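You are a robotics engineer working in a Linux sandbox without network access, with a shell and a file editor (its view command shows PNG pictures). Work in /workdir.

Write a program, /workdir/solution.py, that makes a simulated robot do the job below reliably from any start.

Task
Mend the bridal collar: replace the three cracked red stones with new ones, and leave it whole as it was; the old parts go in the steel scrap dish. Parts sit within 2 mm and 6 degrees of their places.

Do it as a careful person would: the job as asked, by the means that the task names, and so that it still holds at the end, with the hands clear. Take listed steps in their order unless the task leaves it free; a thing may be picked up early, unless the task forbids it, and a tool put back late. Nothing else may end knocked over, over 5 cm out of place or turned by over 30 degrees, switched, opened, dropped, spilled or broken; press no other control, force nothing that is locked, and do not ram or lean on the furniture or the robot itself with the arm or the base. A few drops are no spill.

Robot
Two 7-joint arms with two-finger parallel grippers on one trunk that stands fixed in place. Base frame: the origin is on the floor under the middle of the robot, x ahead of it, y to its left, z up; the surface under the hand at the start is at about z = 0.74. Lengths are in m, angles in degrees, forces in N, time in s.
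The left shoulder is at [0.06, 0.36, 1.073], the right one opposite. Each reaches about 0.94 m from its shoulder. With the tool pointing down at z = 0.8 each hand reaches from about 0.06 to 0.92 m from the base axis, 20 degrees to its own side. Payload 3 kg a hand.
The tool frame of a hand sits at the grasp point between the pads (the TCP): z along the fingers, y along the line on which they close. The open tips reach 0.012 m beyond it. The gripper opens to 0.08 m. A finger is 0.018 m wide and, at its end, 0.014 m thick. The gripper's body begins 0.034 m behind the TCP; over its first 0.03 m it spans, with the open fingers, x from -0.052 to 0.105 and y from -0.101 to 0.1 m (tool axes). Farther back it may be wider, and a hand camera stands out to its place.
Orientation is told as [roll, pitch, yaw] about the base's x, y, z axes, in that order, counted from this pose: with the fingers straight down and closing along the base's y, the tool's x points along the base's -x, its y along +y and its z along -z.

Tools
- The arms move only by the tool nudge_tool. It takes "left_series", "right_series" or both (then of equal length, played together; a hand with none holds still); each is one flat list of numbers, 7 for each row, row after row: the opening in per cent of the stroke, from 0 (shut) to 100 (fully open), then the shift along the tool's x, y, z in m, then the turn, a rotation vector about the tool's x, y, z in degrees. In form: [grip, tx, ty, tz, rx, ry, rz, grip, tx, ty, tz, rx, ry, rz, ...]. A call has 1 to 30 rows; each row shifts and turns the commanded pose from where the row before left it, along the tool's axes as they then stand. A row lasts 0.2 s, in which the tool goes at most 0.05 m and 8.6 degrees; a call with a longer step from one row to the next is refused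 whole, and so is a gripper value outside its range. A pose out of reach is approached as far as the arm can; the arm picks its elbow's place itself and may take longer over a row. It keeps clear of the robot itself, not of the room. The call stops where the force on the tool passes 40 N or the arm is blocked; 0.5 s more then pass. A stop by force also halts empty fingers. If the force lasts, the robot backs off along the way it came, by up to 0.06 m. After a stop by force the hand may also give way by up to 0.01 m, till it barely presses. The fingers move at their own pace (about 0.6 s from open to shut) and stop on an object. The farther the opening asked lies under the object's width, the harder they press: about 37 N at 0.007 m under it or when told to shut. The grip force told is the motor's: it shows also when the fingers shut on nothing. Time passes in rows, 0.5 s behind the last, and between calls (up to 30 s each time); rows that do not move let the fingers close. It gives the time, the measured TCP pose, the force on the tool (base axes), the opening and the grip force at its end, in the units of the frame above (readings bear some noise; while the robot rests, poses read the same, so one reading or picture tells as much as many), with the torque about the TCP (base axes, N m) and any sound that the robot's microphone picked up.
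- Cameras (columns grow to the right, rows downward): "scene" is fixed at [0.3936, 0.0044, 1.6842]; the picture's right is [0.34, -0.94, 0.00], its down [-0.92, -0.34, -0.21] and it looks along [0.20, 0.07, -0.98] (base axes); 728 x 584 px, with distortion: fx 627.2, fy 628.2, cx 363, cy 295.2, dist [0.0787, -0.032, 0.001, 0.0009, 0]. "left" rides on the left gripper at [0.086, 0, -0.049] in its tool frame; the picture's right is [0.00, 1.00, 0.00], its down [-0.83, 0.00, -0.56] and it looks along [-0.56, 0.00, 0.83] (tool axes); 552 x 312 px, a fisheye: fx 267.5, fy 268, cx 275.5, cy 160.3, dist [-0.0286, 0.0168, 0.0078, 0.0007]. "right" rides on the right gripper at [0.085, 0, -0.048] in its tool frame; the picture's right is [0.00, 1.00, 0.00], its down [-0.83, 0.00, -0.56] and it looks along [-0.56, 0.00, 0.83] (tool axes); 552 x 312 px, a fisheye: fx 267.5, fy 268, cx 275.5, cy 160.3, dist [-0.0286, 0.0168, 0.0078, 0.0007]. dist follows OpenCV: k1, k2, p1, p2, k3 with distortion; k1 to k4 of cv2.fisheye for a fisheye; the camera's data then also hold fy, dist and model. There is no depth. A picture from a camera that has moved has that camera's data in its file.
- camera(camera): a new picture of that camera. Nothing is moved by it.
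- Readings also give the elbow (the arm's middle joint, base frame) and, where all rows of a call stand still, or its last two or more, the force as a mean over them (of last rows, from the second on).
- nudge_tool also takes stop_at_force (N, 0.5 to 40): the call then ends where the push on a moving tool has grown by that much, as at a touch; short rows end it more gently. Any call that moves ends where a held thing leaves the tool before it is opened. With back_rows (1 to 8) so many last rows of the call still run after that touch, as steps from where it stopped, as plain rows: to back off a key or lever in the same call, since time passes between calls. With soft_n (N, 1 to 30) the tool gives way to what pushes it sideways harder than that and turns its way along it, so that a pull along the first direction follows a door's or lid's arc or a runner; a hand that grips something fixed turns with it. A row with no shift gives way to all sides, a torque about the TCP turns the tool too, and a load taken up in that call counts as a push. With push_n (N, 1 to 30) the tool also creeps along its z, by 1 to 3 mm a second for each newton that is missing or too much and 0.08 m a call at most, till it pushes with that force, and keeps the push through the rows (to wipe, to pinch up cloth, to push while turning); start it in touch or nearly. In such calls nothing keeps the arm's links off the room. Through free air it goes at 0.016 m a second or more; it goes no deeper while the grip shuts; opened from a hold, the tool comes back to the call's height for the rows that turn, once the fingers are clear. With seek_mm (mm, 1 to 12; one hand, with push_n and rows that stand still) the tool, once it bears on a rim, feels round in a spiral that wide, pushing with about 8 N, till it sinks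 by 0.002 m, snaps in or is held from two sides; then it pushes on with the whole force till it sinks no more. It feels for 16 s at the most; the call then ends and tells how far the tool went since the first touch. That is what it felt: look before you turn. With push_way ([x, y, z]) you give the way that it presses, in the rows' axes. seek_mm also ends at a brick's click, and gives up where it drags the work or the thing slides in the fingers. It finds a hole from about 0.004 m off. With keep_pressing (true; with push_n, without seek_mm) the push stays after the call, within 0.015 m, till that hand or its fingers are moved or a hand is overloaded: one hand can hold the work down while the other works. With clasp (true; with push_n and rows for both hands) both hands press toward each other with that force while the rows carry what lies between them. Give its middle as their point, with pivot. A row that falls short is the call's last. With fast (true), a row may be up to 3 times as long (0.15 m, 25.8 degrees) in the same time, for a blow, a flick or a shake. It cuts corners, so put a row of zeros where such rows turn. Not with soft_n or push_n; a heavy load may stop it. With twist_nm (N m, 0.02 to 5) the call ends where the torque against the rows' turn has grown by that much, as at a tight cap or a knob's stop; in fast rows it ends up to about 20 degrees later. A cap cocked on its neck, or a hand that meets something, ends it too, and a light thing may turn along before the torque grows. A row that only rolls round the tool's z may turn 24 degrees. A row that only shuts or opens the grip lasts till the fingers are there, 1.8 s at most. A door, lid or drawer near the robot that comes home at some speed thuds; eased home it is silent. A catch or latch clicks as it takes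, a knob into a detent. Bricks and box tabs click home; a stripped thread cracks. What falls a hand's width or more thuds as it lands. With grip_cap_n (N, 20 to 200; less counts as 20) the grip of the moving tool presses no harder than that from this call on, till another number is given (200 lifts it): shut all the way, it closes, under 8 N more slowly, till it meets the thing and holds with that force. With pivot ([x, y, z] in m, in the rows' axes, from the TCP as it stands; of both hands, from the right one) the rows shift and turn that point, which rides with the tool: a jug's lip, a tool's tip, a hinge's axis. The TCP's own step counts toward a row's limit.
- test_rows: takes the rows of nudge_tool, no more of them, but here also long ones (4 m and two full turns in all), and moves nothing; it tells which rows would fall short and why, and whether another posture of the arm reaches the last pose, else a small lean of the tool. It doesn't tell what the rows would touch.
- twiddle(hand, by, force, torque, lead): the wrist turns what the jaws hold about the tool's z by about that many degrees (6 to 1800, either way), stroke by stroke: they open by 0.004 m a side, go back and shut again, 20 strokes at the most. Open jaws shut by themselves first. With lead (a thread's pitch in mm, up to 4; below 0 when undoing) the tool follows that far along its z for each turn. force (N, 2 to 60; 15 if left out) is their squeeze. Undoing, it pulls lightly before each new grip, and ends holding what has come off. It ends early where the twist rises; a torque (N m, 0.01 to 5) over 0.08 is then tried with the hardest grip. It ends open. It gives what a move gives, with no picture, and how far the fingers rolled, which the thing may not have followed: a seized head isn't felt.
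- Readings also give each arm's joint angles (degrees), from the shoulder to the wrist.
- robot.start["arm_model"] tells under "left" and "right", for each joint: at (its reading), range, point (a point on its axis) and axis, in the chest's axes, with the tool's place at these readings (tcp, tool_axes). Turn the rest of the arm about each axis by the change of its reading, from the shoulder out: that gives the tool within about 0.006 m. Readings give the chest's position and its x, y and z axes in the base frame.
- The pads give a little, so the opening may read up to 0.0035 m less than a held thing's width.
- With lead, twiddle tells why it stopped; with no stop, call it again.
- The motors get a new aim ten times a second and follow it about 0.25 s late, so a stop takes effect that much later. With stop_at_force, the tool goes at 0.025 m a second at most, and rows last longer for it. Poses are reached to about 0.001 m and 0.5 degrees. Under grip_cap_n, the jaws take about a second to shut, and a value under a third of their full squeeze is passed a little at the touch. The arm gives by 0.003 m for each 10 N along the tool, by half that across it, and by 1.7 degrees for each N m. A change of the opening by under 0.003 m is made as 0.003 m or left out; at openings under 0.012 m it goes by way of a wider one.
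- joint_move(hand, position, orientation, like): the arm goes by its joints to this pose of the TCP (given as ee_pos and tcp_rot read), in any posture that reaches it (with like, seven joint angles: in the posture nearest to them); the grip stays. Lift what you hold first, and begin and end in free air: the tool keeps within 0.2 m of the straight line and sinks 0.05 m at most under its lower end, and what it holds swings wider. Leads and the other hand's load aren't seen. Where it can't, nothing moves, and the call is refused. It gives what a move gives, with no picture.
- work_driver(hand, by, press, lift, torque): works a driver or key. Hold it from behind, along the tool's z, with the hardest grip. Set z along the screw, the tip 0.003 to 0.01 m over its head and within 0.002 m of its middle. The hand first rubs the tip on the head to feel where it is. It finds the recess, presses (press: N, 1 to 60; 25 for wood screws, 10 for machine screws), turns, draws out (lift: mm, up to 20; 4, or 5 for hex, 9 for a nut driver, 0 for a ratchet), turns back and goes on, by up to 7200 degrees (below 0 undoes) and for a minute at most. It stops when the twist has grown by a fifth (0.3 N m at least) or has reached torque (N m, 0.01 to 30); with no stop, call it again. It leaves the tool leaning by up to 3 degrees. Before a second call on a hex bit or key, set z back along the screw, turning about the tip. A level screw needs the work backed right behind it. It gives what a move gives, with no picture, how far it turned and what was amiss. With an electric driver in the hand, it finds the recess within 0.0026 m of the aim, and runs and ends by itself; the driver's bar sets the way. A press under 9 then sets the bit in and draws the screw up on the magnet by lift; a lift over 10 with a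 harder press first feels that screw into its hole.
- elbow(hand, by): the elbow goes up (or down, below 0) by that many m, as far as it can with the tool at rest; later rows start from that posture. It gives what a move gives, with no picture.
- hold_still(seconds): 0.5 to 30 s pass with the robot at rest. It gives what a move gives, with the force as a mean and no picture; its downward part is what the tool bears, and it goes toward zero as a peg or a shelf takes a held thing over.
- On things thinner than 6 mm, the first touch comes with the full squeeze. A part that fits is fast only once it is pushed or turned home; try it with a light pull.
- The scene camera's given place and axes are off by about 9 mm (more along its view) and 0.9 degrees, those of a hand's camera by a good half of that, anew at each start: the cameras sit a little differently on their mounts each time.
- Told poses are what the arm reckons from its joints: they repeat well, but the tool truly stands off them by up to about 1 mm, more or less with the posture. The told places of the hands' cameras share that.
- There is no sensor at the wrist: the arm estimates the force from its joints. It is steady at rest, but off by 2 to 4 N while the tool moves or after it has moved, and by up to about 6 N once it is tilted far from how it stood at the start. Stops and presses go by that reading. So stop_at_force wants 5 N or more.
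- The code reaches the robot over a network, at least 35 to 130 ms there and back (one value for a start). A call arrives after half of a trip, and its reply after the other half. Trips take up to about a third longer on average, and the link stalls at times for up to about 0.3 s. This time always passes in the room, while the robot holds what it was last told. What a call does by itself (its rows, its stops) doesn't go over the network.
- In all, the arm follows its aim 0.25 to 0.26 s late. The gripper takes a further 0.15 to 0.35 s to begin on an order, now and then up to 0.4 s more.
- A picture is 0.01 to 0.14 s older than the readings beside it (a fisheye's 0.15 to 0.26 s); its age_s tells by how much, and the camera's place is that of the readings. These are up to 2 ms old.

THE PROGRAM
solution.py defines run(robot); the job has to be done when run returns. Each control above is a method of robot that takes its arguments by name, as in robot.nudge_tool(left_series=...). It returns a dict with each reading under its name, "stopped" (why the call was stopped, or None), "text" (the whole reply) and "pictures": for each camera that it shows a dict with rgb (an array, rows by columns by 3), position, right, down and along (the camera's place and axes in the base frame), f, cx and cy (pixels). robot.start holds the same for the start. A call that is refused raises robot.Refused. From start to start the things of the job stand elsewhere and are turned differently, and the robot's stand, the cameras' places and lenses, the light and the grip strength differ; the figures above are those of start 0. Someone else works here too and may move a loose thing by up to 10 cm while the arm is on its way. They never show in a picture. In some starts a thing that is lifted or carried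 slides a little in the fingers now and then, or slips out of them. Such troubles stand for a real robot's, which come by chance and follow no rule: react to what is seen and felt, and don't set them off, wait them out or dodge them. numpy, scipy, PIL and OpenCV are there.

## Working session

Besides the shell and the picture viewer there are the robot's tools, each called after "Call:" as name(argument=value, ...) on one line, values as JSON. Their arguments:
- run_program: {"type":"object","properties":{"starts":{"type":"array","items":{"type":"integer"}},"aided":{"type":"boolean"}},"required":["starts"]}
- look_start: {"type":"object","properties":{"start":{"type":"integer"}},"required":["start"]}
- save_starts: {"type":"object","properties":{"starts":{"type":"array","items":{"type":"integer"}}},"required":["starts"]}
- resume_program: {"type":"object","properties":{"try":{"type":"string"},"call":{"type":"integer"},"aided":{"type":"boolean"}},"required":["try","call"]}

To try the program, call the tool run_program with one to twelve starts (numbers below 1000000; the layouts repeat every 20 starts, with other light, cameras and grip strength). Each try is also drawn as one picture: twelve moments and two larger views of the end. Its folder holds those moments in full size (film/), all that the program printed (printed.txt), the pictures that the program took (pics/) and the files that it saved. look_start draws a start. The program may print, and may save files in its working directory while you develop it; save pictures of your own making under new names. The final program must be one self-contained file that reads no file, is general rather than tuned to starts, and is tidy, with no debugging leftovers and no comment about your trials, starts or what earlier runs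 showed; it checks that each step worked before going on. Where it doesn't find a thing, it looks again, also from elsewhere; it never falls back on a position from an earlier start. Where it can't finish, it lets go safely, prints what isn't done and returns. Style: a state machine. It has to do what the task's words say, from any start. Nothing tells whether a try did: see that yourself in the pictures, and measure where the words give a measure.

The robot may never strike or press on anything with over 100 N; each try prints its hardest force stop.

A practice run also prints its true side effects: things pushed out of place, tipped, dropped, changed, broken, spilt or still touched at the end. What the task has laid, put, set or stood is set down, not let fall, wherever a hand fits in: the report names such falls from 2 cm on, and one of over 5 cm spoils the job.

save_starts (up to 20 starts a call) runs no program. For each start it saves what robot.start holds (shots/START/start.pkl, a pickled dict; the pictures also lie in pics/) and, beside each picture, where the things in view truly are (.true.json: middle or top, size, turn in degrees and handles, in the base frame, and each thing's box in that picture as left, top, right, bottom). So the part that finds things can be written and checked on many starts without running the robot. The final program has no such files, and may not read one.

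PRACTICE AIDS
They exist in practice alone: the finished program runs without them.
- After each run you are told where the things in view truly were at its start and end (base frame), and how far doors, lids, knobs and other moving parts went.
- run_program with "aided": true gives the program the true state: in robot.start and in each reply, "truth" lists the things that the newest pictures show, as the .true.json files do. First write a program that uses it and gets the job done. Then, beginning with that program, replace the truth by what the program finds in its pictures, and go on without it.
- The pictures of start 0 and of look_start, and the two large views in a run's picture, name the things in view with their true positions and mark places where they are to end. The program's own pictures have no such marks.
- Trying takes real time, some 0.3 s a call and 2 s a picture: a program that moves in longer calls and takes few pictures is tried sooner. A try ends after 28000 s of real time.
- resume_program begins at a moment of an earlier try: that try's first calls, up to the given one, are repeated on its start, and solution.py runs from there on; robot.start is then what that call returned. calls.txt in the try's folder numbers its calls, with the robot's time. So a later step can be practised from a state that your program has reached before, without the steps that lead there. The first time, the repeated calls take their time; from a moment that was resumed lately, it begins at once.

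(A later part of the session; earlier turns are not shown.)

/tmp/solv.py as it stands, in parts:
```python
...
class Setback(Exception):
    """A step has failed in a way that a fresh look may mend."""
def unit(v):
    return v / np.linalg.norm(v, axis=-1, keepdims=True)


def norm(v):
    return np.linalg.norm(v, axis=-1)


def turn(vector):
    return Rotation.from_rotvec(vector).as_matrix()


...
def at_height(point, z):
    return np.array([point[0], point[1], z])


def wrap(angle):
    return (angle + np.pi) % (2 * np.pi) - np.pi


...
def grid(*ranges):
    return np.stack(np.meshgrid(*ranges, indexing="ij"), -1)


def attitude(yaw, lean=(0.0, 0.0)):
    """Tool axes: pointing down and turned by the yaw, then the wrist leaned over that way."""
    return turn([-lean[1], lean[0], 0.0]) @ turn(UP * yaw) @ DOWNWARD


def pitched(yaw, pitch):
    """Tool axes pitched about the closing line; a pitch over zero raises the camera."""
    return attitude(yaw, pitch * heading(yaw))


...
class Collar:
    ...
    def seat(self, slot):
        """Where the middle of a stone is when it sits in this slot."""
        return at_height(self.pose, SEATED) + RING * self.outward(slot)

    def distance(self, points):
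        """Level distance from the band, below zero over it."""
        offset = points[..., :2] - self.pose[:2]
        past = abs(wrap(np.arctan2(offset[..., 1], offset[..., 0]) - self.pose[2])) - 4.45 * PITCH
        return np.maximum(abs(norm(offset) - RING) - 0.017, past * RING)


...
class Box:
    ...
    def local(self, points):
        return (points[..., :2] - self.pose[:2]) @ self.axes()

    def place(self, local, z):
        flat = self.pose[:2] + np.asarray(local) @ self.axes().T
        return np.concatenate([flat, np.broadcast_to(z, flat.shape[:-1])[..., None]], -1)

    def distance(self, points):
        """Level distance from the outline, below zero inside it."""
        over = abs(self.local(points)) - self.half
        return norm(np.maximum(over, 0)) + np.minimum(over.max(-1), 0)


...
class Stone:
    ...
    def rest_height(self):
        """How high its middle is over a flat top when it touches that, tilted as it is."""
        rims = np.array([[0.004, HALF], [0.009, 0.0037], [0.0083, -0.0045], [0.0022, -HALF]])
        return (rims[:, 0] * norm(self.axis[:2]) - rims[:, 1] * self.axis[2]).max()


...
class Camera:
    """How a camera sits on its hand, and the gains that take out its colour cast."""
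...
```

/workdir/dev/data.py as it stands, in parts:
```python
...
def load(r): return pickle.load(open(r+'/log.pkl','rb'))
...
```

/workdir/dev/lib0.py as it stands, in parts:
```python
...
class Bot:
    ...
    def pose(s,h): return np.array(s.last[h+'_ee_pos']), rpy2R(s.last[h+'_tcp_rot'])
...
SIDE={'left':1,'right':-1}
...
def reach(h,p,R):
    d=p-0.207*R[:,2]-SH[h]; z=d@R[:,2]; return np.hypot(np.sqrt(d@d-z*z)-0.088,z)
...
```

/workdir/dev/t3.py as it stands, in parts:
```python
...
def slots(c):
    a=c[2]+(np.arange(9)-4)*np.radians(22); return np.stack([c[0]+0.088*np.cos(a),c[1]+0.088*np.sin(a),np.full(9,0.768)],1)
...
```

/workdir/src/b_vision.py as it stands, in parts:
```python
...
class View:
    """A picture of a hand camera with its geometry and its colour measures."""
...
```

View /workdir/v/m.png

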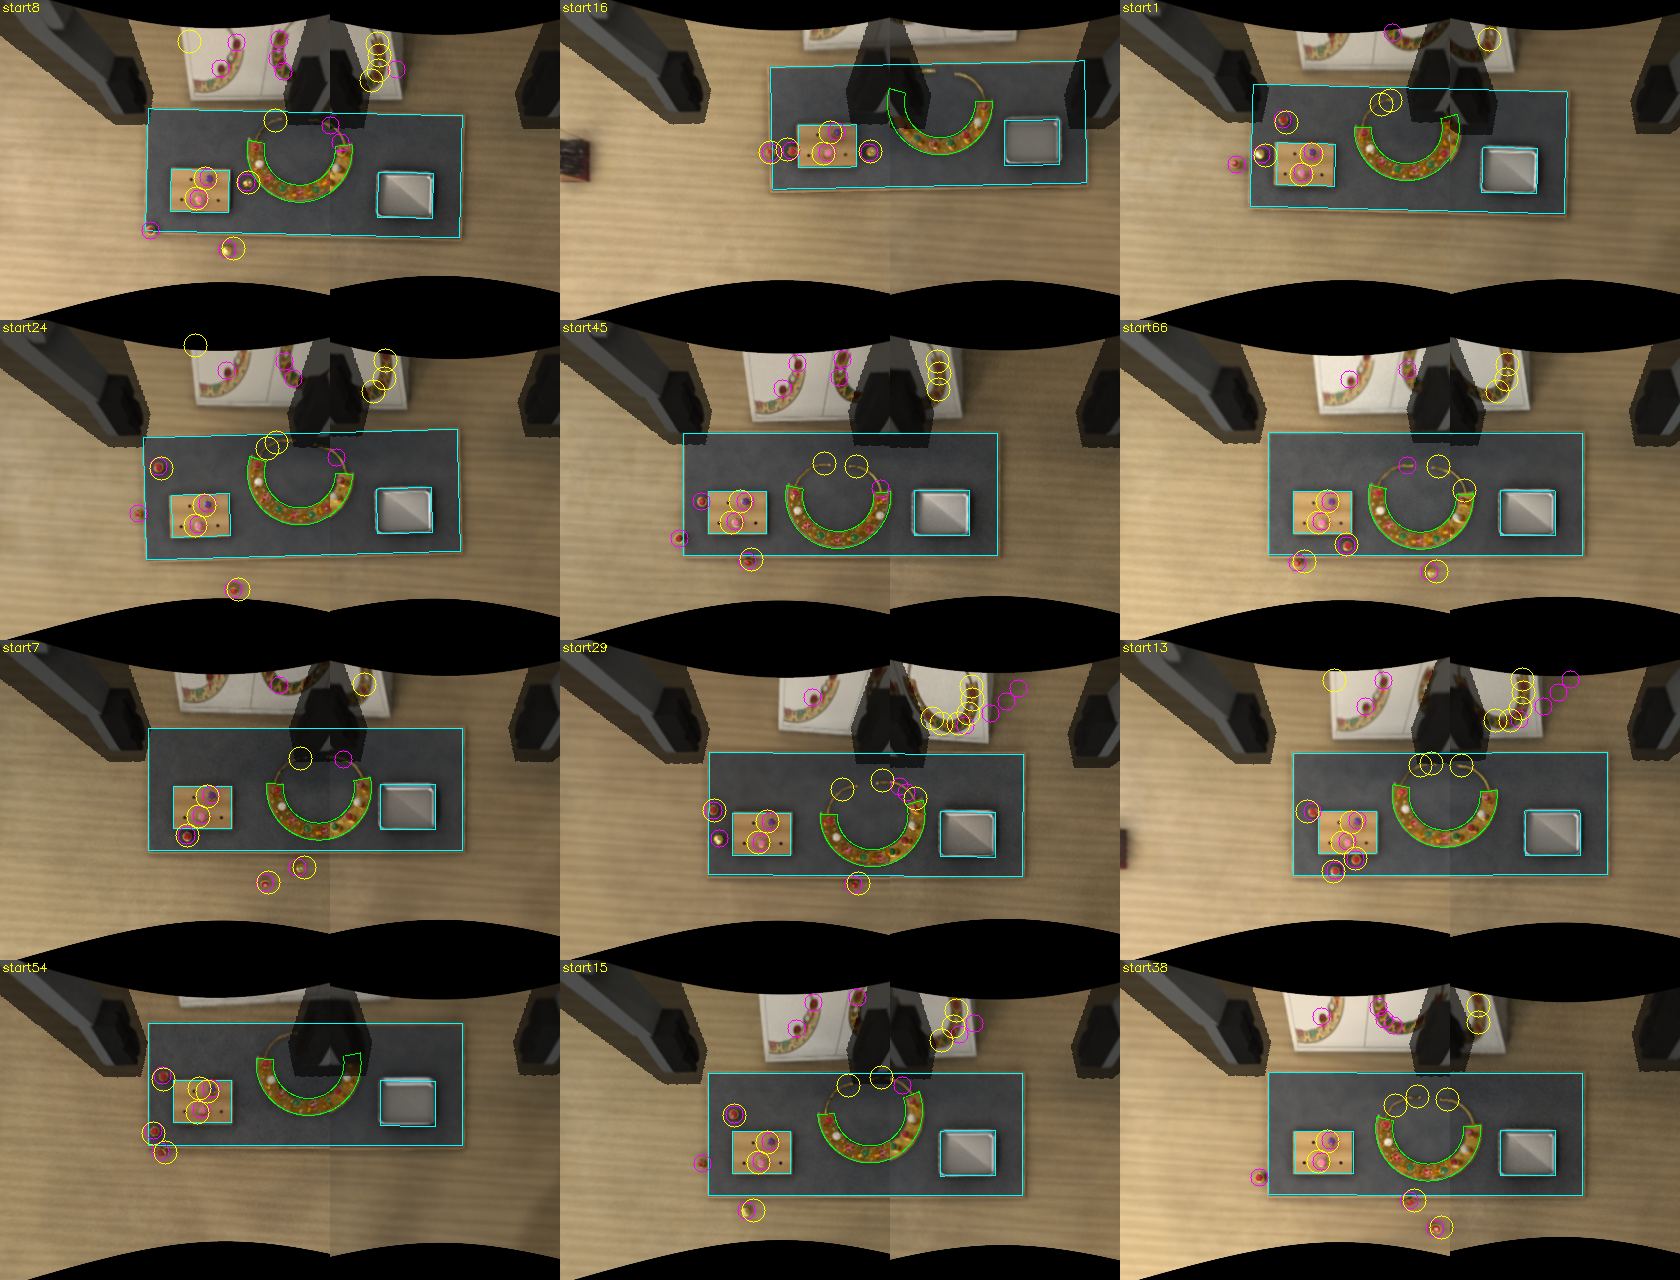

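```bash
cd /workdir; cat dev/e6.py dev/e7.py dev/e8.py; cat dev/data.py
```

```text
def run(robot):
    b=Bot(robot); b.quiet=True
    b.move('right',[0.45,-0.4,1.0],ori())
    b.move('left',[0.55,0.1,0.98],ori())
    tr=b.pic('left')['truth']
    col=things(tr,'bridal collar')[0]; c=ringcentre(col)
    cr=sorted(things(tr,'cracked red stone'),key=lambda t:-t['centre'][1])
    h='left'
    for st in cr[:2]:
        t=np.array(st['centre']); t[2]=0.768
        inw=c-t; inw[2]=0; inw/=np.linalg.norm(inw)
        yaw=np.degrees(np.arctan2(inw[1],inw[0]))-90   # tool y = inward
        R=ori(yaw)
        b.move(h,t+[0,0,0.03],R,grip=40)
        b.move(h,t,R,step=0.01)
        b.move(h,grip=0)
        piv=t+[0,0,-0.013]+0.0085*inw
        ax=np.cross([0,0,1],inw)
        a=0
        while 'pop' not in b.heard() and a<14:
            a+=2
            Q=rv(ax*a)
            b.move(h,piv+Q@(t-piv)+[0,0,0.0003*a],Q@R)
        print('angle',a)
        b.by(h,[0,0,0.006],step=0.003)
        b.move(h,t+[0,0,0.010],R,step=0.002,tag='out')
        b.pic(h,'out')
        b.move(h,t+[0,0,0.001],R,step=0.002,tag='in')
        b.move(h,grip=35)
        b.pic(h,'released')
        b.move(h,t+[0,0,0.018],R,step=0.01)
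        b.move(h,grip=0)
        b.pic(h,'shut')
        b.move(h,t+[0,0,0.014],R,rest=2)
        F0=np.array(b.last['left_mean force']); out=[]
        for k in range(14):
            F=np.array(b.last['left_mean force'])-F0
            out.append((round(b.pose(h)[0][2]*1000-700,1),)+tuple(np.round(F,0).astype(int).tolist()))
            if F[2]>30 or 'snap' in b.heard(): break
            b.by(h,[F[0]*0.00025,F[1]*0.00025,-0.0015],rest=2)
        print('press',*['%.1f:%d,%d,%d'%o for o in out])
        b.move(h,t+[0,0,0.02],R)
        b.pic(h,'done')
        b.move(h,t+[0,0,0.04],R,grip=40)
        tr=b.pic('left')['truth']; cr[1]=sorted(things(tr,'cracked red stone'),key=lambda s:np.linalg.norm(np.array(s['centre'])-cr[1]['centre']))[0]
        print([s['centre'] for s in things(tr,'cracked red stone')])
    b.save()
def st(b,near):
    r=b.r.camera(camera='scene')
    L=sorted(things(r['truth'],'red stone'),key=lambda s:np.linalg.norm(np.array(s['centre'])-near))
    print('   stone',L[0]['centre'],L[0]['tilt'])
def run(robot):
    b=Bot(robot)
    b.move('right',[0.55,-0.3,1.0],ori(90))
    t=np.array([0.525,0.059,0.7648])
    R=ori(-90)
    b.move('left',t+[0,0,0.06],R,grip=30)
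    b.move('left',t+[0,0,0.005],R,step=0.02)
    b.move('left',t,R,step=0.005)
    b.pic('left','open')
    b.move('left',grip=0)
    b.pic('left','shut')
    b.move('left',t+[0,0,0.03],R,step=0.01)
    b.pic('left','up')
    H=np.array([0.52,0.0,0.88])
    RA=np.array([[0,0,1],[-1,0,0],[0,-1,0]],float).T
    RB=np.array([[0,0,1],[1,0,0],[0,1,0]],float).T
    b.move('left',[0.52,0.03,0.88],R)
    b.move('left',H+[0,0.016,0],RA)
    print(b.last['left_joint angles'],b.last['left_elbow'])
    b.move('right',H+[0,-0.09,0],RB,grip=45)
    print(b.last['right_joint angles'],b.last['right_elbow'])
    b.pic('left','far');b.pic('right','far');b.pic('scene')
    b.move('right',H+[0,-0.035,0],RB,step=0.02)
    b.pic('left','near');b.pic('right','near')
    st(b,H)
    b.move('right',H+[0,-0.0095,0],RB,step=0.005)
    b.pic('left','at');b.pic('right','at')
    b.move('right',grip=0)
    b.pic('left','both');b.pic('right','both')
    b.move('left',grip=30)
    b.move('left',H+[0,0.07,0],RA)
    b.pic('left','done');b.pic('right','done')
    st(b,H)
    b.move('right',[0.52,-0.05,0.86],ori(90))
    b.pic('right','down')
    st(b,H)
    b.save()
def run(robot):
    sys.stdout=open('out.txt','w')
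    b=Bot(robot); b.quiet=True
    tr=list(robot.start['truth'])
    for h in ('left','right'):
        view(b,h,[0.63,0.22*SIDE[h],0.75],0,(18,0),0.35,'survey')
        tr+=b.log[-1]['truth']
    park(b,'right'); 
    col=things(tr,'bridal collar')[0]; c=ringcentre(col); t=c+2.2*(np.array(col['centre'])-c); t[2]=0.763
    for h in ('left','right'):
        s=SIDE[h]; u=SH[h]-t; u=u[:2]/np.linalg.norm(u[:2]); w=np.array([-u[1],u[0]])*s
        for yaw,lean,d in [(0,(20,0),0.2),(0,-20*w,0.16),(0,15*u+15*w,0.17),(-70*s,25*u,0.16),(-90*s,0*u,0.15),(-150*s,0*u,0.16),(-150*s,30*u,0.16)]:
            view(b,h,t,yaw,lean,d,'cal')
        if h=='left':
            ls={tuple(x['centre']) for x in things(tr,'red stone') if x['foot_top_z']!=[0.751,0.768]}
            for q in sorted(ls,key=lambda q:q[1]):
                q=np.array(q)
                for k,(off,lean) in enumerate([((-0.03,0.07,0.115),(15,0)),((-0.03,-0.07,0.115),(15,0)),((-0.09,0,0.095),(0,0))]):
                    R=lean_ori(0,lean); go(b,h,q+off-R@CAMP,R); b.pic(h,'stone%d'%k)
                view(b,h,q,-90,(0,0),0.125,'stone3')
        else:
            d=things(tr,'steel scrap dish')
            if d: view(b,h,d[0]['centre'],0,(10,0),0.2,'dish')
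        # touch and pull
        cr=sorted({tuple(x['centre']) for x in things(tr,'cracked red stone')},key=lambda q:-q[1])
        t2=np.array(cr[0 if h=='left' else 2]); t2[2]=0.768
        inw=c-t2; inw[2]=0; inw/=np.linalg.norm(inw)
        yaw=np.degrees(np.arctan2(inw[1],inw[0]))-90
        R=ori(yaw)
        go(b,h,t2+[0,0,0.05],R,grip=0); b.pic(h,'shut')
        go(b,h,t2+[0,0,0.018],R); b.pic(h,'over')
        b.move(h,t2+[0,0,0.008],R,step=0.001,stop_at_force=5); b.pic(h,'touch')
        go(b,h,t2+[0,0,0.025],R); go(b,h,t2+[0,0,0.02],R,grip=36); b.pic(h,'pre')
        b.move(h,t2,R,step=0.01); b.move(h,grip=0); b.pic(h,'grip')
        piv=t2+[0,0,-0.013]+0.0085*inw; ax=np.cross([0,0,1],inw); a=0
        if 'pop' not in b.heard():
          while a<14:
            a+=2; Q=rv(ax*a); b.move(h,piv+Q@(t2-piv)+[0,0,0.0003*a],Q@R)
            if 'pop' in b.heard(): break
        print('angle',a)
        b.by(h,[0,0,0.006],step=0.003)
        go(b,h,t2+[0,0,0.03],R); b.pic(h,'held')
        go(b,h,t2+[0,0,0.03]+inw*0.04,R); b.pic(h,'held2')
        go(b,h,t2+[0,0,0.0]+inw*0.04,R); b.move(h,grip=36); go(b,h,t2+[0,0,0.04]+inw*0.04,R,grip=100); b.pic(h,'put')
        park(b,h)
    b.pic('scene','end')
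    b.save(); sys.stdout.close(); sys.stdout=sys.__stdout__
import pickle, glob, numpy as np, cv2
from PIL import Image
RUNS=['runs/010_start8','runs/010_start16']+['runs/011_start%d'%s for s in (1,24,45,66,7,29,13,54,15,38)]
def load(r): return pickle.load(open(r+'/log.pkl','rb'))
def mont(ims, cols, path='v/m.png', scale=1):
    ims=[np.dstack([i]*3) if i.ndim==2 else i for i in ims]
    h=max(i.shape[0] for i in ims); w=max(i.shape[1] for i in ims)
    rows=(len(ims)+cols-1)//cols
    out=np.zeros((rows*h,cols*w,3),np.uint8)
    for k,i in enumerate(ims): out[(k//cols)*h:(k//cols)*h+i.shape[0],(k%cols)*w:(k%cols)*w+i.shape[1]]=i
    if scale!=1: out=cv2.resize(out,None,fx=scale,fy=scale,interpolation=cv2.INTER_CUBIC)
    Image.fromarray(out).save(path)
def label(im,s):
    im=np.ascontiguousarray(im); cv2.putText(im,str(s),(2,11),0,0.4,(255,255,0),1); return im
```

View /workdir/start0/pics/000_scene.png

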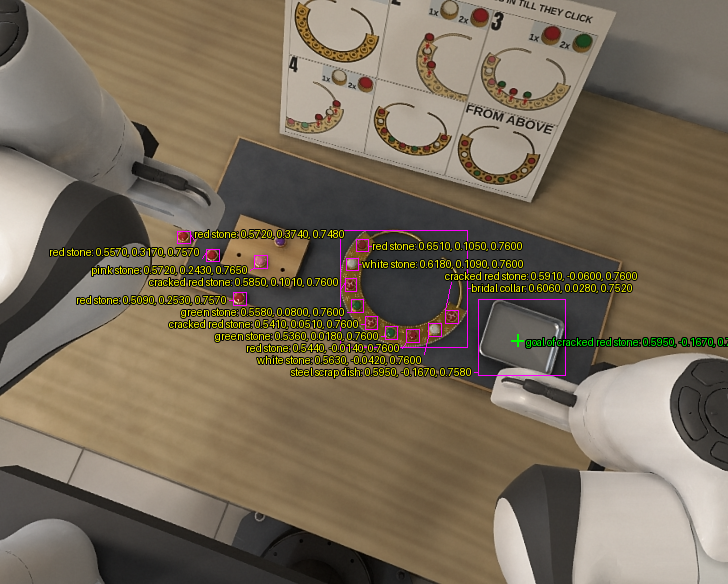

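```bash
cd /workdir; df -h . | tail -1; du -sh runs; python3 - <<'E'
import pickle
s=pickle.load(open('shots/0/start.pkl','rb'))
print(s.keys())
m=s['arm_model']['left']
print(m)
print(s['pictures']['left'].keys())
E
ls runs/011_start1 runs/011_start1/pics | head -30; head -20 runs/011_start1/calls.txt; cat dev/mont.py
```

```text
/dev/vda        252G  2.1G   80G   3% /
606M	runs
dict_keys(['stopped', 'text', 'time_s', 'left_ee_pos', 'left_tcp_rot', 'left_wrist_force', 'left_wrist_torque', 'left_finger_gap', 'left_grip_force', 'left_joint angles', 'left_elbow', 'right_ee_pos', 'right_tcp_rot', 'right_wrist_force', 'right_wrist_torque', 'right_finger_gap', 'right_grip_force', 'right_joint angles', 'right_elbow', 'chest position', 'chest axes', 'pictures', 'arm_model'])
{'at': [2.36, -14.14, 4.59, 132.63, 1.29, 61.49, 6.18], 'range': [[-164.0, 164.0], [-99.0, 99.0], [-164.0, 164.0], [6.0, 174.0], [-164.0, 164.0], [-33.0, 179.0], [-209.0, 119.0]], 'point': [[0.06, 0.36, 0.0], [0.06, 0.36, 0.0], [-0.0171, 0.3632, 0.3064], [0.0623, 0.3533, 0.3265], [0.4366, 0.3107, 0.2156], [0.4366, 0.3107, 0.2156], [0.5241, 0.3012, 0.1086]], 'axis': [[0.0, 0.0, -1.0], [0.0412, 0.9992, 0.0], [0.2441, -0.0101, -0.9697], [0.1187, 0.9927, 0.0196], [-0.8734, 0.095, 0.4776], [0.108, 0.9942, -0.0002], [0.0003, 0.0002, 1.0]], 'slides': [False, False, False, False, False, False, False], 'tcp': [0.524, 0.3012, 0.0086], 'tool_axes': [[-1.0, 0.0003, 0.0003], [0.0003, 1.0, -0.0002], [-0.0003, -0.0002, -1.0]]}
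dict_keys(['position', 'right', 'down', 'along', 'f', 'cx', 'cy', 'fy', 'dist', 'model', 'age_s', 'rgb'])
runs/011_start1:
calls.txt
film
film.png
log.pkl
out.txt
pics
printed.txt
solution.py

runs/011_start1/pics:
000_left.json
000_left.png
000_right.json
000_right.png
000_scene.json
000_scene.png
002_left.json
002_left.png
004_right.json
004_right.png
008_left.json
008_left.png
010_left.json
010_left.png
013_left.json
013_left.png
015_left.json
015_left.png
017_left.json
1 1.5 s nudge_tool
2 1.6 s camera
3 3.0 s nudge_tool
4 3.0 s camera
5 5.3 s nudge_tool
6 7.5 s nudge_tool
7 7.5 s camera
8 8.9 s nudge_tool
9 8.9 s camera
10 10.9 s nudge_tool
11 11.0 s camera
12 13.7 s nudge_tool
13 13.8 s camera
14 15.6 s nudge_tool
15 15.6 s camera
16 18.0 s nudge_tool
17 18.1 s camera
18 19.7 s nudge_tool
19 19.7 s camera
20 24.7 s nudge_tool
import sys, pickle, numpy as np, cv2
from PIL import Image
def mont(ims, cols, path, scale=1):
    h=max(i.shape[0] for i in ims); w=max(i.shape[1] for i in ims)
    rows=(len(ims)+cols-1)//cols
    out=np.zeros((rows*h,cols*w,3),np.uint8)
    for k,i in enumerate(ims): out[(k//cols)*h:(k//cols)*h+i.shape[0],(k%cols)*w:(k%cols)*w+i.shape[1]]=i
    if scale!=1: out=cv2.resize(out,None,fx=scale,fy=scale,interpolation=cv2.INTER_CUBIC)
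    Image.fromarray(out).save(path)
if __name__=='__main__':
    L=pickle.load(open(sys.argv[1]+'/log.pkl','rb'))
    idx=eval(sys.argv[2]) if len(sys.argv)>2 else range(len(L))
    cols=int(sys.argv[3]) if len(sys.argv)>3 else 3
    sc=float(sys.argv[4]) if len(sys.argv)>4 else 1
    crop=eval(sys.argv[5]) if len(sys.argv)>5 else None
    ims=[]
    for i in idx:
        im=L[i]['pic']['rgb'].copy()
        if crop: im=im[crop[1]:crop[3],crop[0]:crop[2]].copy()
        im=cv2.resize(im,None,fx=sc,fy=sc,interpolation=cv2.INTER_CUBIC)
        cv2.putText(im,f"{i} {L[i]['tag']}",(3,14),0,0.5,(255,255,0),1); ims.append(im)
    mont(ims,cols,'v/m.png')
```

```bash
cd /workdir; cat > src/c_motion.py <<'E'
# ---------------------------------------------------------------- the room

def hand_points(gap):
    """Points on the outside of a hand, in its tool frame."""
    def points(*ranges):
        return grid(*ranges).reshape(-1, 3)

    finger = np.vstack([points([-0.007, 0, 0.007], [0, 0.006, 0.012], [TIP]),
                        points([-0.009, 0, 0.009], [0, 0.007, 0.0145], [TIP - 0.003, 0.002, -0.007]),
                        points([-0.012, 0.012], [0, 0.012, 0.025], [-0.02])]) + [0, gap / 2, 0]
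    body = points(np.linspace(-0.052, 0.052, 5), np.linspace(-0.1, 0.1, 13), [-0.034])
    camera = points([0.08, 0.107], np.linspace(-0.03, 0.03, 5), [-0.034])
    wrist = points([-0.06, 0.06], [-0.1, 0.1], [-0.07, -0.2])
    return np.vstack([finger, finger * [1, -1, 1], body, camera, wrist])


@dataclass
class Bench:
    """What is known of the things on the table."""
    board: Box = None
    collar: Collar = None
    block: Box = None
    dish: Box = None
    slots: dict = field(default_factory=dict)   # red slot: "sound", "cracked", "empty" or "placed" (not clicked)
    loose: list = field(default_factory=list)   # stones that lie about
    scrap: list = field(default_factory=list)   # places of the stones in the dish, in its own frame

    def slots_that_are(self, *states):
        return [slot for slot, state in self.slots.items() if state in states]

    def filled(self):
        return [slot for slot in range(9) if self.slots.get(slot) != "empty"]

    def boxes(self):
        return [box for box in (self.block, self.board) if box]

    def floor(self, point):
        """The height of the top that lies under a point."""
        if self.dish and self.dish.distance(point) < 0:
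            return DISH_FLOOR
        return next((box.top for box in self.boxes() if box.distance(point) < 0), TABLE)

    def clearance(self, poses, gap, but=None):
        """The room that is left round a hand at each pose, one stone aside; room from above counts threefold."""
        if not self.collar:
            return np.ones(len(poses))
        tcps, tools = map(np.array, zip(*poses))
        points = tcps[:, None] + hand_points(gap) @ tools.transpose(0, 2, 1)
        z = points[..., 2]
        stones = [Stone(seat, UP) for seat in self.collar.seat(self.filled())] + self.loose
        prisms = [(-1, TABLE), (self.collar.distance(points), self.collar.top)]
        prisms += [(box.distance(points) - (0.004 if box is self.board else 0), box.top) for box in self.boxes()]
        if self.dish:
            edge = self.dish.distance(points)
            prisms += [(edge, DISH_FLOOR), (abs(edge + 0.003) - 0.003, self.dish.top)]
            stones += [Stone(self.dish.place(spot, DISH_FLOOR + HALF)) for spot in self.scrap]
        for stone in (stone for stone in stones if stone is not but):
            radius = 0.013 if stone.axis is None else 0.0095
            prisms.append((norm((points - stone.middle)[..., :2]) - radius, stone.middle[2] + 0.009))
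        card = self.board.half[0] + 0.02 + 0.58 * (z - TABLE) - self.board.local(points)[..., 0]
        return np.min([card.min(1)] + [np.maximum(edge, 3 * (z - top)).min(1) for edge, top in prisms], axis=0)


# ---------------------------------------------------------------- moving

class Arm:
    """One arm: its last readings, its camera, and the stone that it holds (in the tool frame)."""

    def __init__(self, robot, hand):
        self.robot, self.hand, self.side = robot, hand, SIDE[hand]
        self.opening, self.held, self.sounds, self.calibrated = STROKE, None, [], False
        self.read(robot.start)
        picture = robot.start["pictures"][hand]
        axes = Rotation.from_matrix(self.tool.T @ np.transpose([picture[way] for way in ("right", "down", "along")]))
        self.camera = Camera((picture["position"] - self.tcp) @ self.tool, axes.as_matrix(), np.ones(3))

    def read(self, reply):
        self.tcp = np.array(reply[self.hand + "_ee_pos"])
        self.tool = Rotation.from_euler("xyz", reply[self.hand + "_tcp_rot"], degrees=True).as_matrix() @ DOWNWARD
        self.gap = reply[self.hand + "_finger_gap"]
        self.force = np.array(reply.get(self.hand + "_mean force", reply[self.hand + "_wrist_force"]))
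        heard = " ".join(line for line in reply["text"].splitlines() if line.startswith("heard"))
        self.sounds += re.findall(r"pop|snap", heard)

    def look(self):
        picture = self.robot.camera(camera=self.hand)["pictures"][self.hand]
        return View(self.camera, picture, self.tcp, self.tool, self.gap)

    def bearings(self, tool):
        """The yaw and the lean of a tool, as attitude takes them, with the yaw in this wrist's range."""
        back = -tool[:, 2]
        lean = back[:2] * np.arctan2(norm(back[:2]), back[2]) / (norm(back[:2]) + 1e-12)
        spin, middle = attitude(0, lean).T @ tool, -self.side * np.pi / 3
        return np.r_[middle + wrap(np.arctan2(spin[0, 1], spin[0, 0]) - middle), lean]

    def stretch(self, tcp, tool=DOWNWARD):
        """How far the arm has to reach from its shoulder to its wrist."""
        span = tcp - 0.207 * tool[:, 2] - SHOULDER[self.hand]
        return np.hypot(norm(np.cross(span, tool[:, 2])) - 0.088, span @ tool[:, 2])

    def strain(self, tcp, tool):
        """Zero for an easy pose, over 1 for one past the arm's reach or the wrist's turn."""
        way = tcp - SHOULDER[self.hand]
        yaw, *lean = self.bearings(tool)
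        twist = abs(self.side * (yaw - np.arctan2(way[1], way[0])) + np.pi / 4) + 0.5 * norm(np.array(lean))
        return max(0, (self.stretch(tcp, tool) - EASY_REACH) / 0.04, (np.degrees(twist) - 70) / 70)

    def sweep(self, poses, step=0.04):
        """Poses a row apart, from the present one through the given ones."""
        corners, path = [np.r_[tcp, self.bearings(tool)] for tcp, tool in [(self.tcp, self.tool), *poses]], []
        for start, end in zip(corners, corners[1:]):
            rows = int(np.ceil(max(norm((end - start)[:3]) / step, norm((end - start)[3:]) / np.radians(7.5))))
            path += [(row[:3], attitude(row[3], row[4:])) for row in np.linspace(start, end, rows + 1)[1:]]
        return path

    def follow(self, path, rest=1, **options):
        """Go along the path and rest for some rows; returns why the arm was stopped, if it was."""
        steps = [np.r_[(tcp - tcp0) @ tool0, Rotation.from_matrix(tool0.T @ tool).as_rotvec(degrees=True)]
                 for (tcp0, tool0), (tcp, tool) in zip([(self.tcp, self.tool), *path], path)]
        rows = [np.r_[100 * self.opening / STROKE, step] for step in steps + [np.zeros(6)] * rest]
        for first in range(0, len(rows), 30):
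            reply = self.robot.nudge_tool(**{self.hand + "_series": np.ravel(rows[first:first + 30]).tolist()},
                                          **options)
            self.read(reply)
            if self.held and self.gap < 0.012:
                self.held = None
                raise Setback("a stone has slipped out of the fingers")
            if reply["stopped"]:
                return reply["stopped"]
        return None

    def go(self, tcp, tool=None, step=0.04, rest=1):
        stopped = self.follow(self.sweep([(tcp, self.tool if tool is None else tool)], step), rest)
        if stopped:
            raise Setback(f"the {self.hand} arm was {stopped}")

    def lower(self, tcp, past=0.0):
        """Come down to the place and so far past it, gently at the end; returns how far above it the hand stays."""
        for height in (0.014, 0.007):
            if self.tcp[2] > tcp[2] + height + 0.002:
                if self.follow(self.sweep([(tcp + height * UP, self.tool)], 0.005), stop_at_force=TOUCH):
                    return self.tcp[2] - tcp[2]
        self.follow(self.sweep([(tcp - past * UP, self.tool)], 0.0012), stop_at_force=TOUCH)
        return self.tcp[2] - tcp[2]

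    def rise(self):
        """Go straight up to the height at which stones are carried."""
        self.go(at_height(self.tcp, max(self.tcp[2], HOVER - DEPTH * self.tool[2, 2])), step=0.01)

    def set_fingers(self, opening):
        self.opening, self.held = opening, None
        self.follow([])

    def grasp(self, stone):
        self.set_fingers(0)
        if not 0.014 < self.gap < 0.021:
            raise Setback("the fingers didn't close on the stone")
        self.held = Stone((stone.middle - self.tcp) @ self.tool * [1, 0, 1], stone.axis @ self.tool, stone.kind)

    def load(self):
        """The held stone in the base frame."""
        return Stone(self.tcp + self.tool @ self.held.middle, self.tool @ self.held.axis, self.held.kind)


class Rig:
    """Moves one arm at a time clear of the things on the bench, while the other waits aside."""

    def __init__(self, robot, bench):
        self.arms, self.bench = [Arm(robot, hand) for hand in HANDS], bench
        self.arm = self.arms[0]
        self.swing = 0.0            # turns every view, so that a second look is taken from elsewhere

    def travel(self, tcp, tool, opening=None):
        """Take the hand to the pose by the lowest way that is clear."""
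        arm = self.arm
        ends = [(arm.tcp, arm.tool), (tcp, tool)]
        arm.opening = arm.opening if opening is None else opening
        gap = max(arm.gap, arm.opening)
        needed = min(0.015, self.bench.clearance(ends, gap).min() - 0.002)
        detours = [[(at_height(end, max(end[2], height)) - [back, 0, 0], axes) for end, axes in ends]
                   for height, back in product((0.8, 0.82, 0.86, 0.92), (0, 0.04, 0.1))]
        for detour in [[]] + detours:
            if self.bench.clearance(ends + arm.sweep(detour + ends[1:], 0.01), gap).min() >= needed:
                break
        else:
            raise Setback(f"there is no clear way for the {arm.hand} hand")
        stopped = arm.follow(arm.sweep(detour + ends[1:]))
        if not stopped and norm(arm.tcp - tcp) > 0.003:
            arm.go(tcp, tool)
        if stopped or norm(arm.tcp - tcp) > 0.006 or norm(arm.tool - tool).max() > 0.06:
            raise Setback(f"the {arm.hand} hand didn't arrive ({stopped or 'out of reach'})")

    def park(self, arm):
        self.arm, place = arm, PARKED * [1, arm.side, 1]
        if norm(arm.tcp - place) > 0.01:
            self.travel(place, DOWNWARD)

    def use(self, arm):
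        self.park(next(other for other in self.arms if other is not arm))
        self.arm = arm

    def best_arm(self, *places):
        """The arm that reaches the first place, and the others too if one does; else the nearer."""
        return min(self.arms, key=lambda arm: [max(arm.stretch(place), EASY_REACH) for place in places]
                   + [arm.stretch(places[0])])

    def view(self, target, distance, lean=(20, 0), yaw=0):
        """Look at the target from about that far, with the hand leaned and turned by these degrees."""
        arm, tool = self.arm, attitude(np.radians(yaw) + self.swing, np.radians(lean))
        tcp = target - tool @ (arm.camera.lens + distance * arm.camera.axes[:, 2])
        for _ in range(60):
            if arm.stretch(tcp, tool) > EASY_REACH + 0.01:
                tcp = tcp + 0.005 * unit(at_height(SHOULDER[arm.hand] - tcp, 0))
            elif self.bench.clearance([(tcp, tool)], STROKE)[0] < 0.025:
                tcp = tcp + [-0.003, 0, 0.003]
        self.travel(tcp, tool, STROKE)
        return arm.look()


# ---------------------------------------------------------------- planning

def righting(axis):
    """For a stone held with this axis: the pitch that brings it nearest to upright, and the tilt that stays."""
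    wanted, low, high = np.arctan2(axis[0], -axis[2]), PITCHES[0], PITCHES[-1]
    pitch = np.clip((low + high) / 2 + wrap(wanted - (low + high) / 2), low, high)
    return pitch, abs(wrap(wanted - pitch))


def resting_pose(held, spot, floor, tool):
    """The pose in which the held stone touches the floor at this spot."""
    return at_height(spot, floor + Stone(spot, tool @ held.axis).rest_height()) - tool @ held.middle, tool


def best_pose(arm, bench, poses, costs, but=None, ample=0.004):
    """The index of the pose with the best room for the fingers, at the least strain and cost (in mm of room)."""
    strains = np.array([arm.strain(*pose) for pose in poses])
    fit = np.flatnonzero(strains < 1)
    if len(fit):
        room = bench.clearance([poses[i] for i in fit], AJAR, but)
        best = np.argmax(1000 * np.minimum(room, ample) - strains[fit] ** 2 - np.asarray(costs)[fit])
        if room[best] > -0.002:
            return fit[best]
    raise Setback(f"the {arm.hand} hand has no room or no reach there")


def grasp_pose(arm, bench, stone, turning):
    """Where to take a loose stone by its collet; if turning, so that it can be brought far towards upright."""
    if abs(stone.axis[2]) > 0.96:
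        yaws = np.radians(range(0, 360, 10))
    else:
        yaws = np.arctan2(stone.axis[1], stone.axis[0]) + np.radians([-6, 0, 6, 174, 180, 186])
    poses, costs = [], []
    for yaw, pitch in product(yaws, PITCHES if turning else [0.0]):
        tool = pitched(yaw, pitch)
        axis = stone.axis @ tool
        next_pitch, tilt = righting(axis) if turning else (0.0, 0.0)
        lowest = (hand_points(AJAR) @ pitched(0, next_pitch)[2]).min()
        cost = 12 * tilt + 6 * abs(axis[1]) + (pitch - 0.1) ** 2 + (next_pitch - 0.1) ** 2
        for offset, depth in product((-3.5, -2, 0, 2, 3.5), (-1.5, 0, 1.5)):
            held = Stone(np.array([offset / 1000, 0, DEPTH + depth / 1000]), axis)
            spare = resting_pose(held, np.zeros(3), 0, pitched(0, next_pitch))[0][2] + lowest
            poses.append((stone.middle - tool @ held.middle, tool))
            costs.append(cost + 0.04 * offset ** 2 + 0.15 * abs(depth) + 1000 * max(0.001 - spare, 0))
    return poses[best_pose(arm, bench, poses, costs, stone)]


def seat_tool(arm, bench, slot):
    """The tool axes for work on a slot: the fingers close across the band."""
    bearing = bench.collar.pose[2] + (slot - 4) * PITCH
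    tools = [attitude(bearing + way * np.pi / 2) for way in (-1, 1)]
    poses = [(bench.collar.seat(slot) + 0.02 * UP, tool) for tool in tools]
    return tools[best_pose(arm, bench, poses, [0, 0])]


def staging_pose(rig, spots):
    """Where to set the held stone down as near to upright as may be: at a free spot that both arms reach."""
    arm, bench, poses, costs = rig.arm, rig.bench, [], []
    for spot in spots:
        crowding = max([0.08 - norm((stone.middle - spot)[:2]) for stone in bench.loose] + [0])
        beyond = max(max(other.stretch(spot) for other in rig.arms) - EASY_REACH + 0.03, 0)
        for yaw in np.radians(range(0, 360, 30)):
            poses.append(resting_pose(arm.held, spot, bench.floor(spot), pitched(yaw, righting(arm.held.axis)[0])))
            costs.append(200 * crowding + 200 * beyond + 3 * norm(spot - arm.tcp))
    return poses[best_pose(arm, bench, poses, costs)]


def scrap_pose(arm, bench):
    """Where to set the held stone down in the dish, beside those that are there."""
    spots = grid([-0.012, 0, 0.012], [-0.027, 0, 0.027]).reshape(-1, 2)
    spots = [spot for spot in spots if all(norm(spot - other) > 0.022 for other in bench.scrap)] or spots
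    options = list(product(spots, bench.dish.pose[2] + np.radians([0, 90, 180, 270])))
    poses = [resting_pose(arm.held, bench.dish.place(spot, 0), DISH_FLOOR, attitude(yaw)) for spot, yaw in options]
    return poses[best_pose(arm, bench, poses, [20 * abs(spot[0]) for spot, _ in options], ample=0.008)]
E
```

```text
(no output)
```

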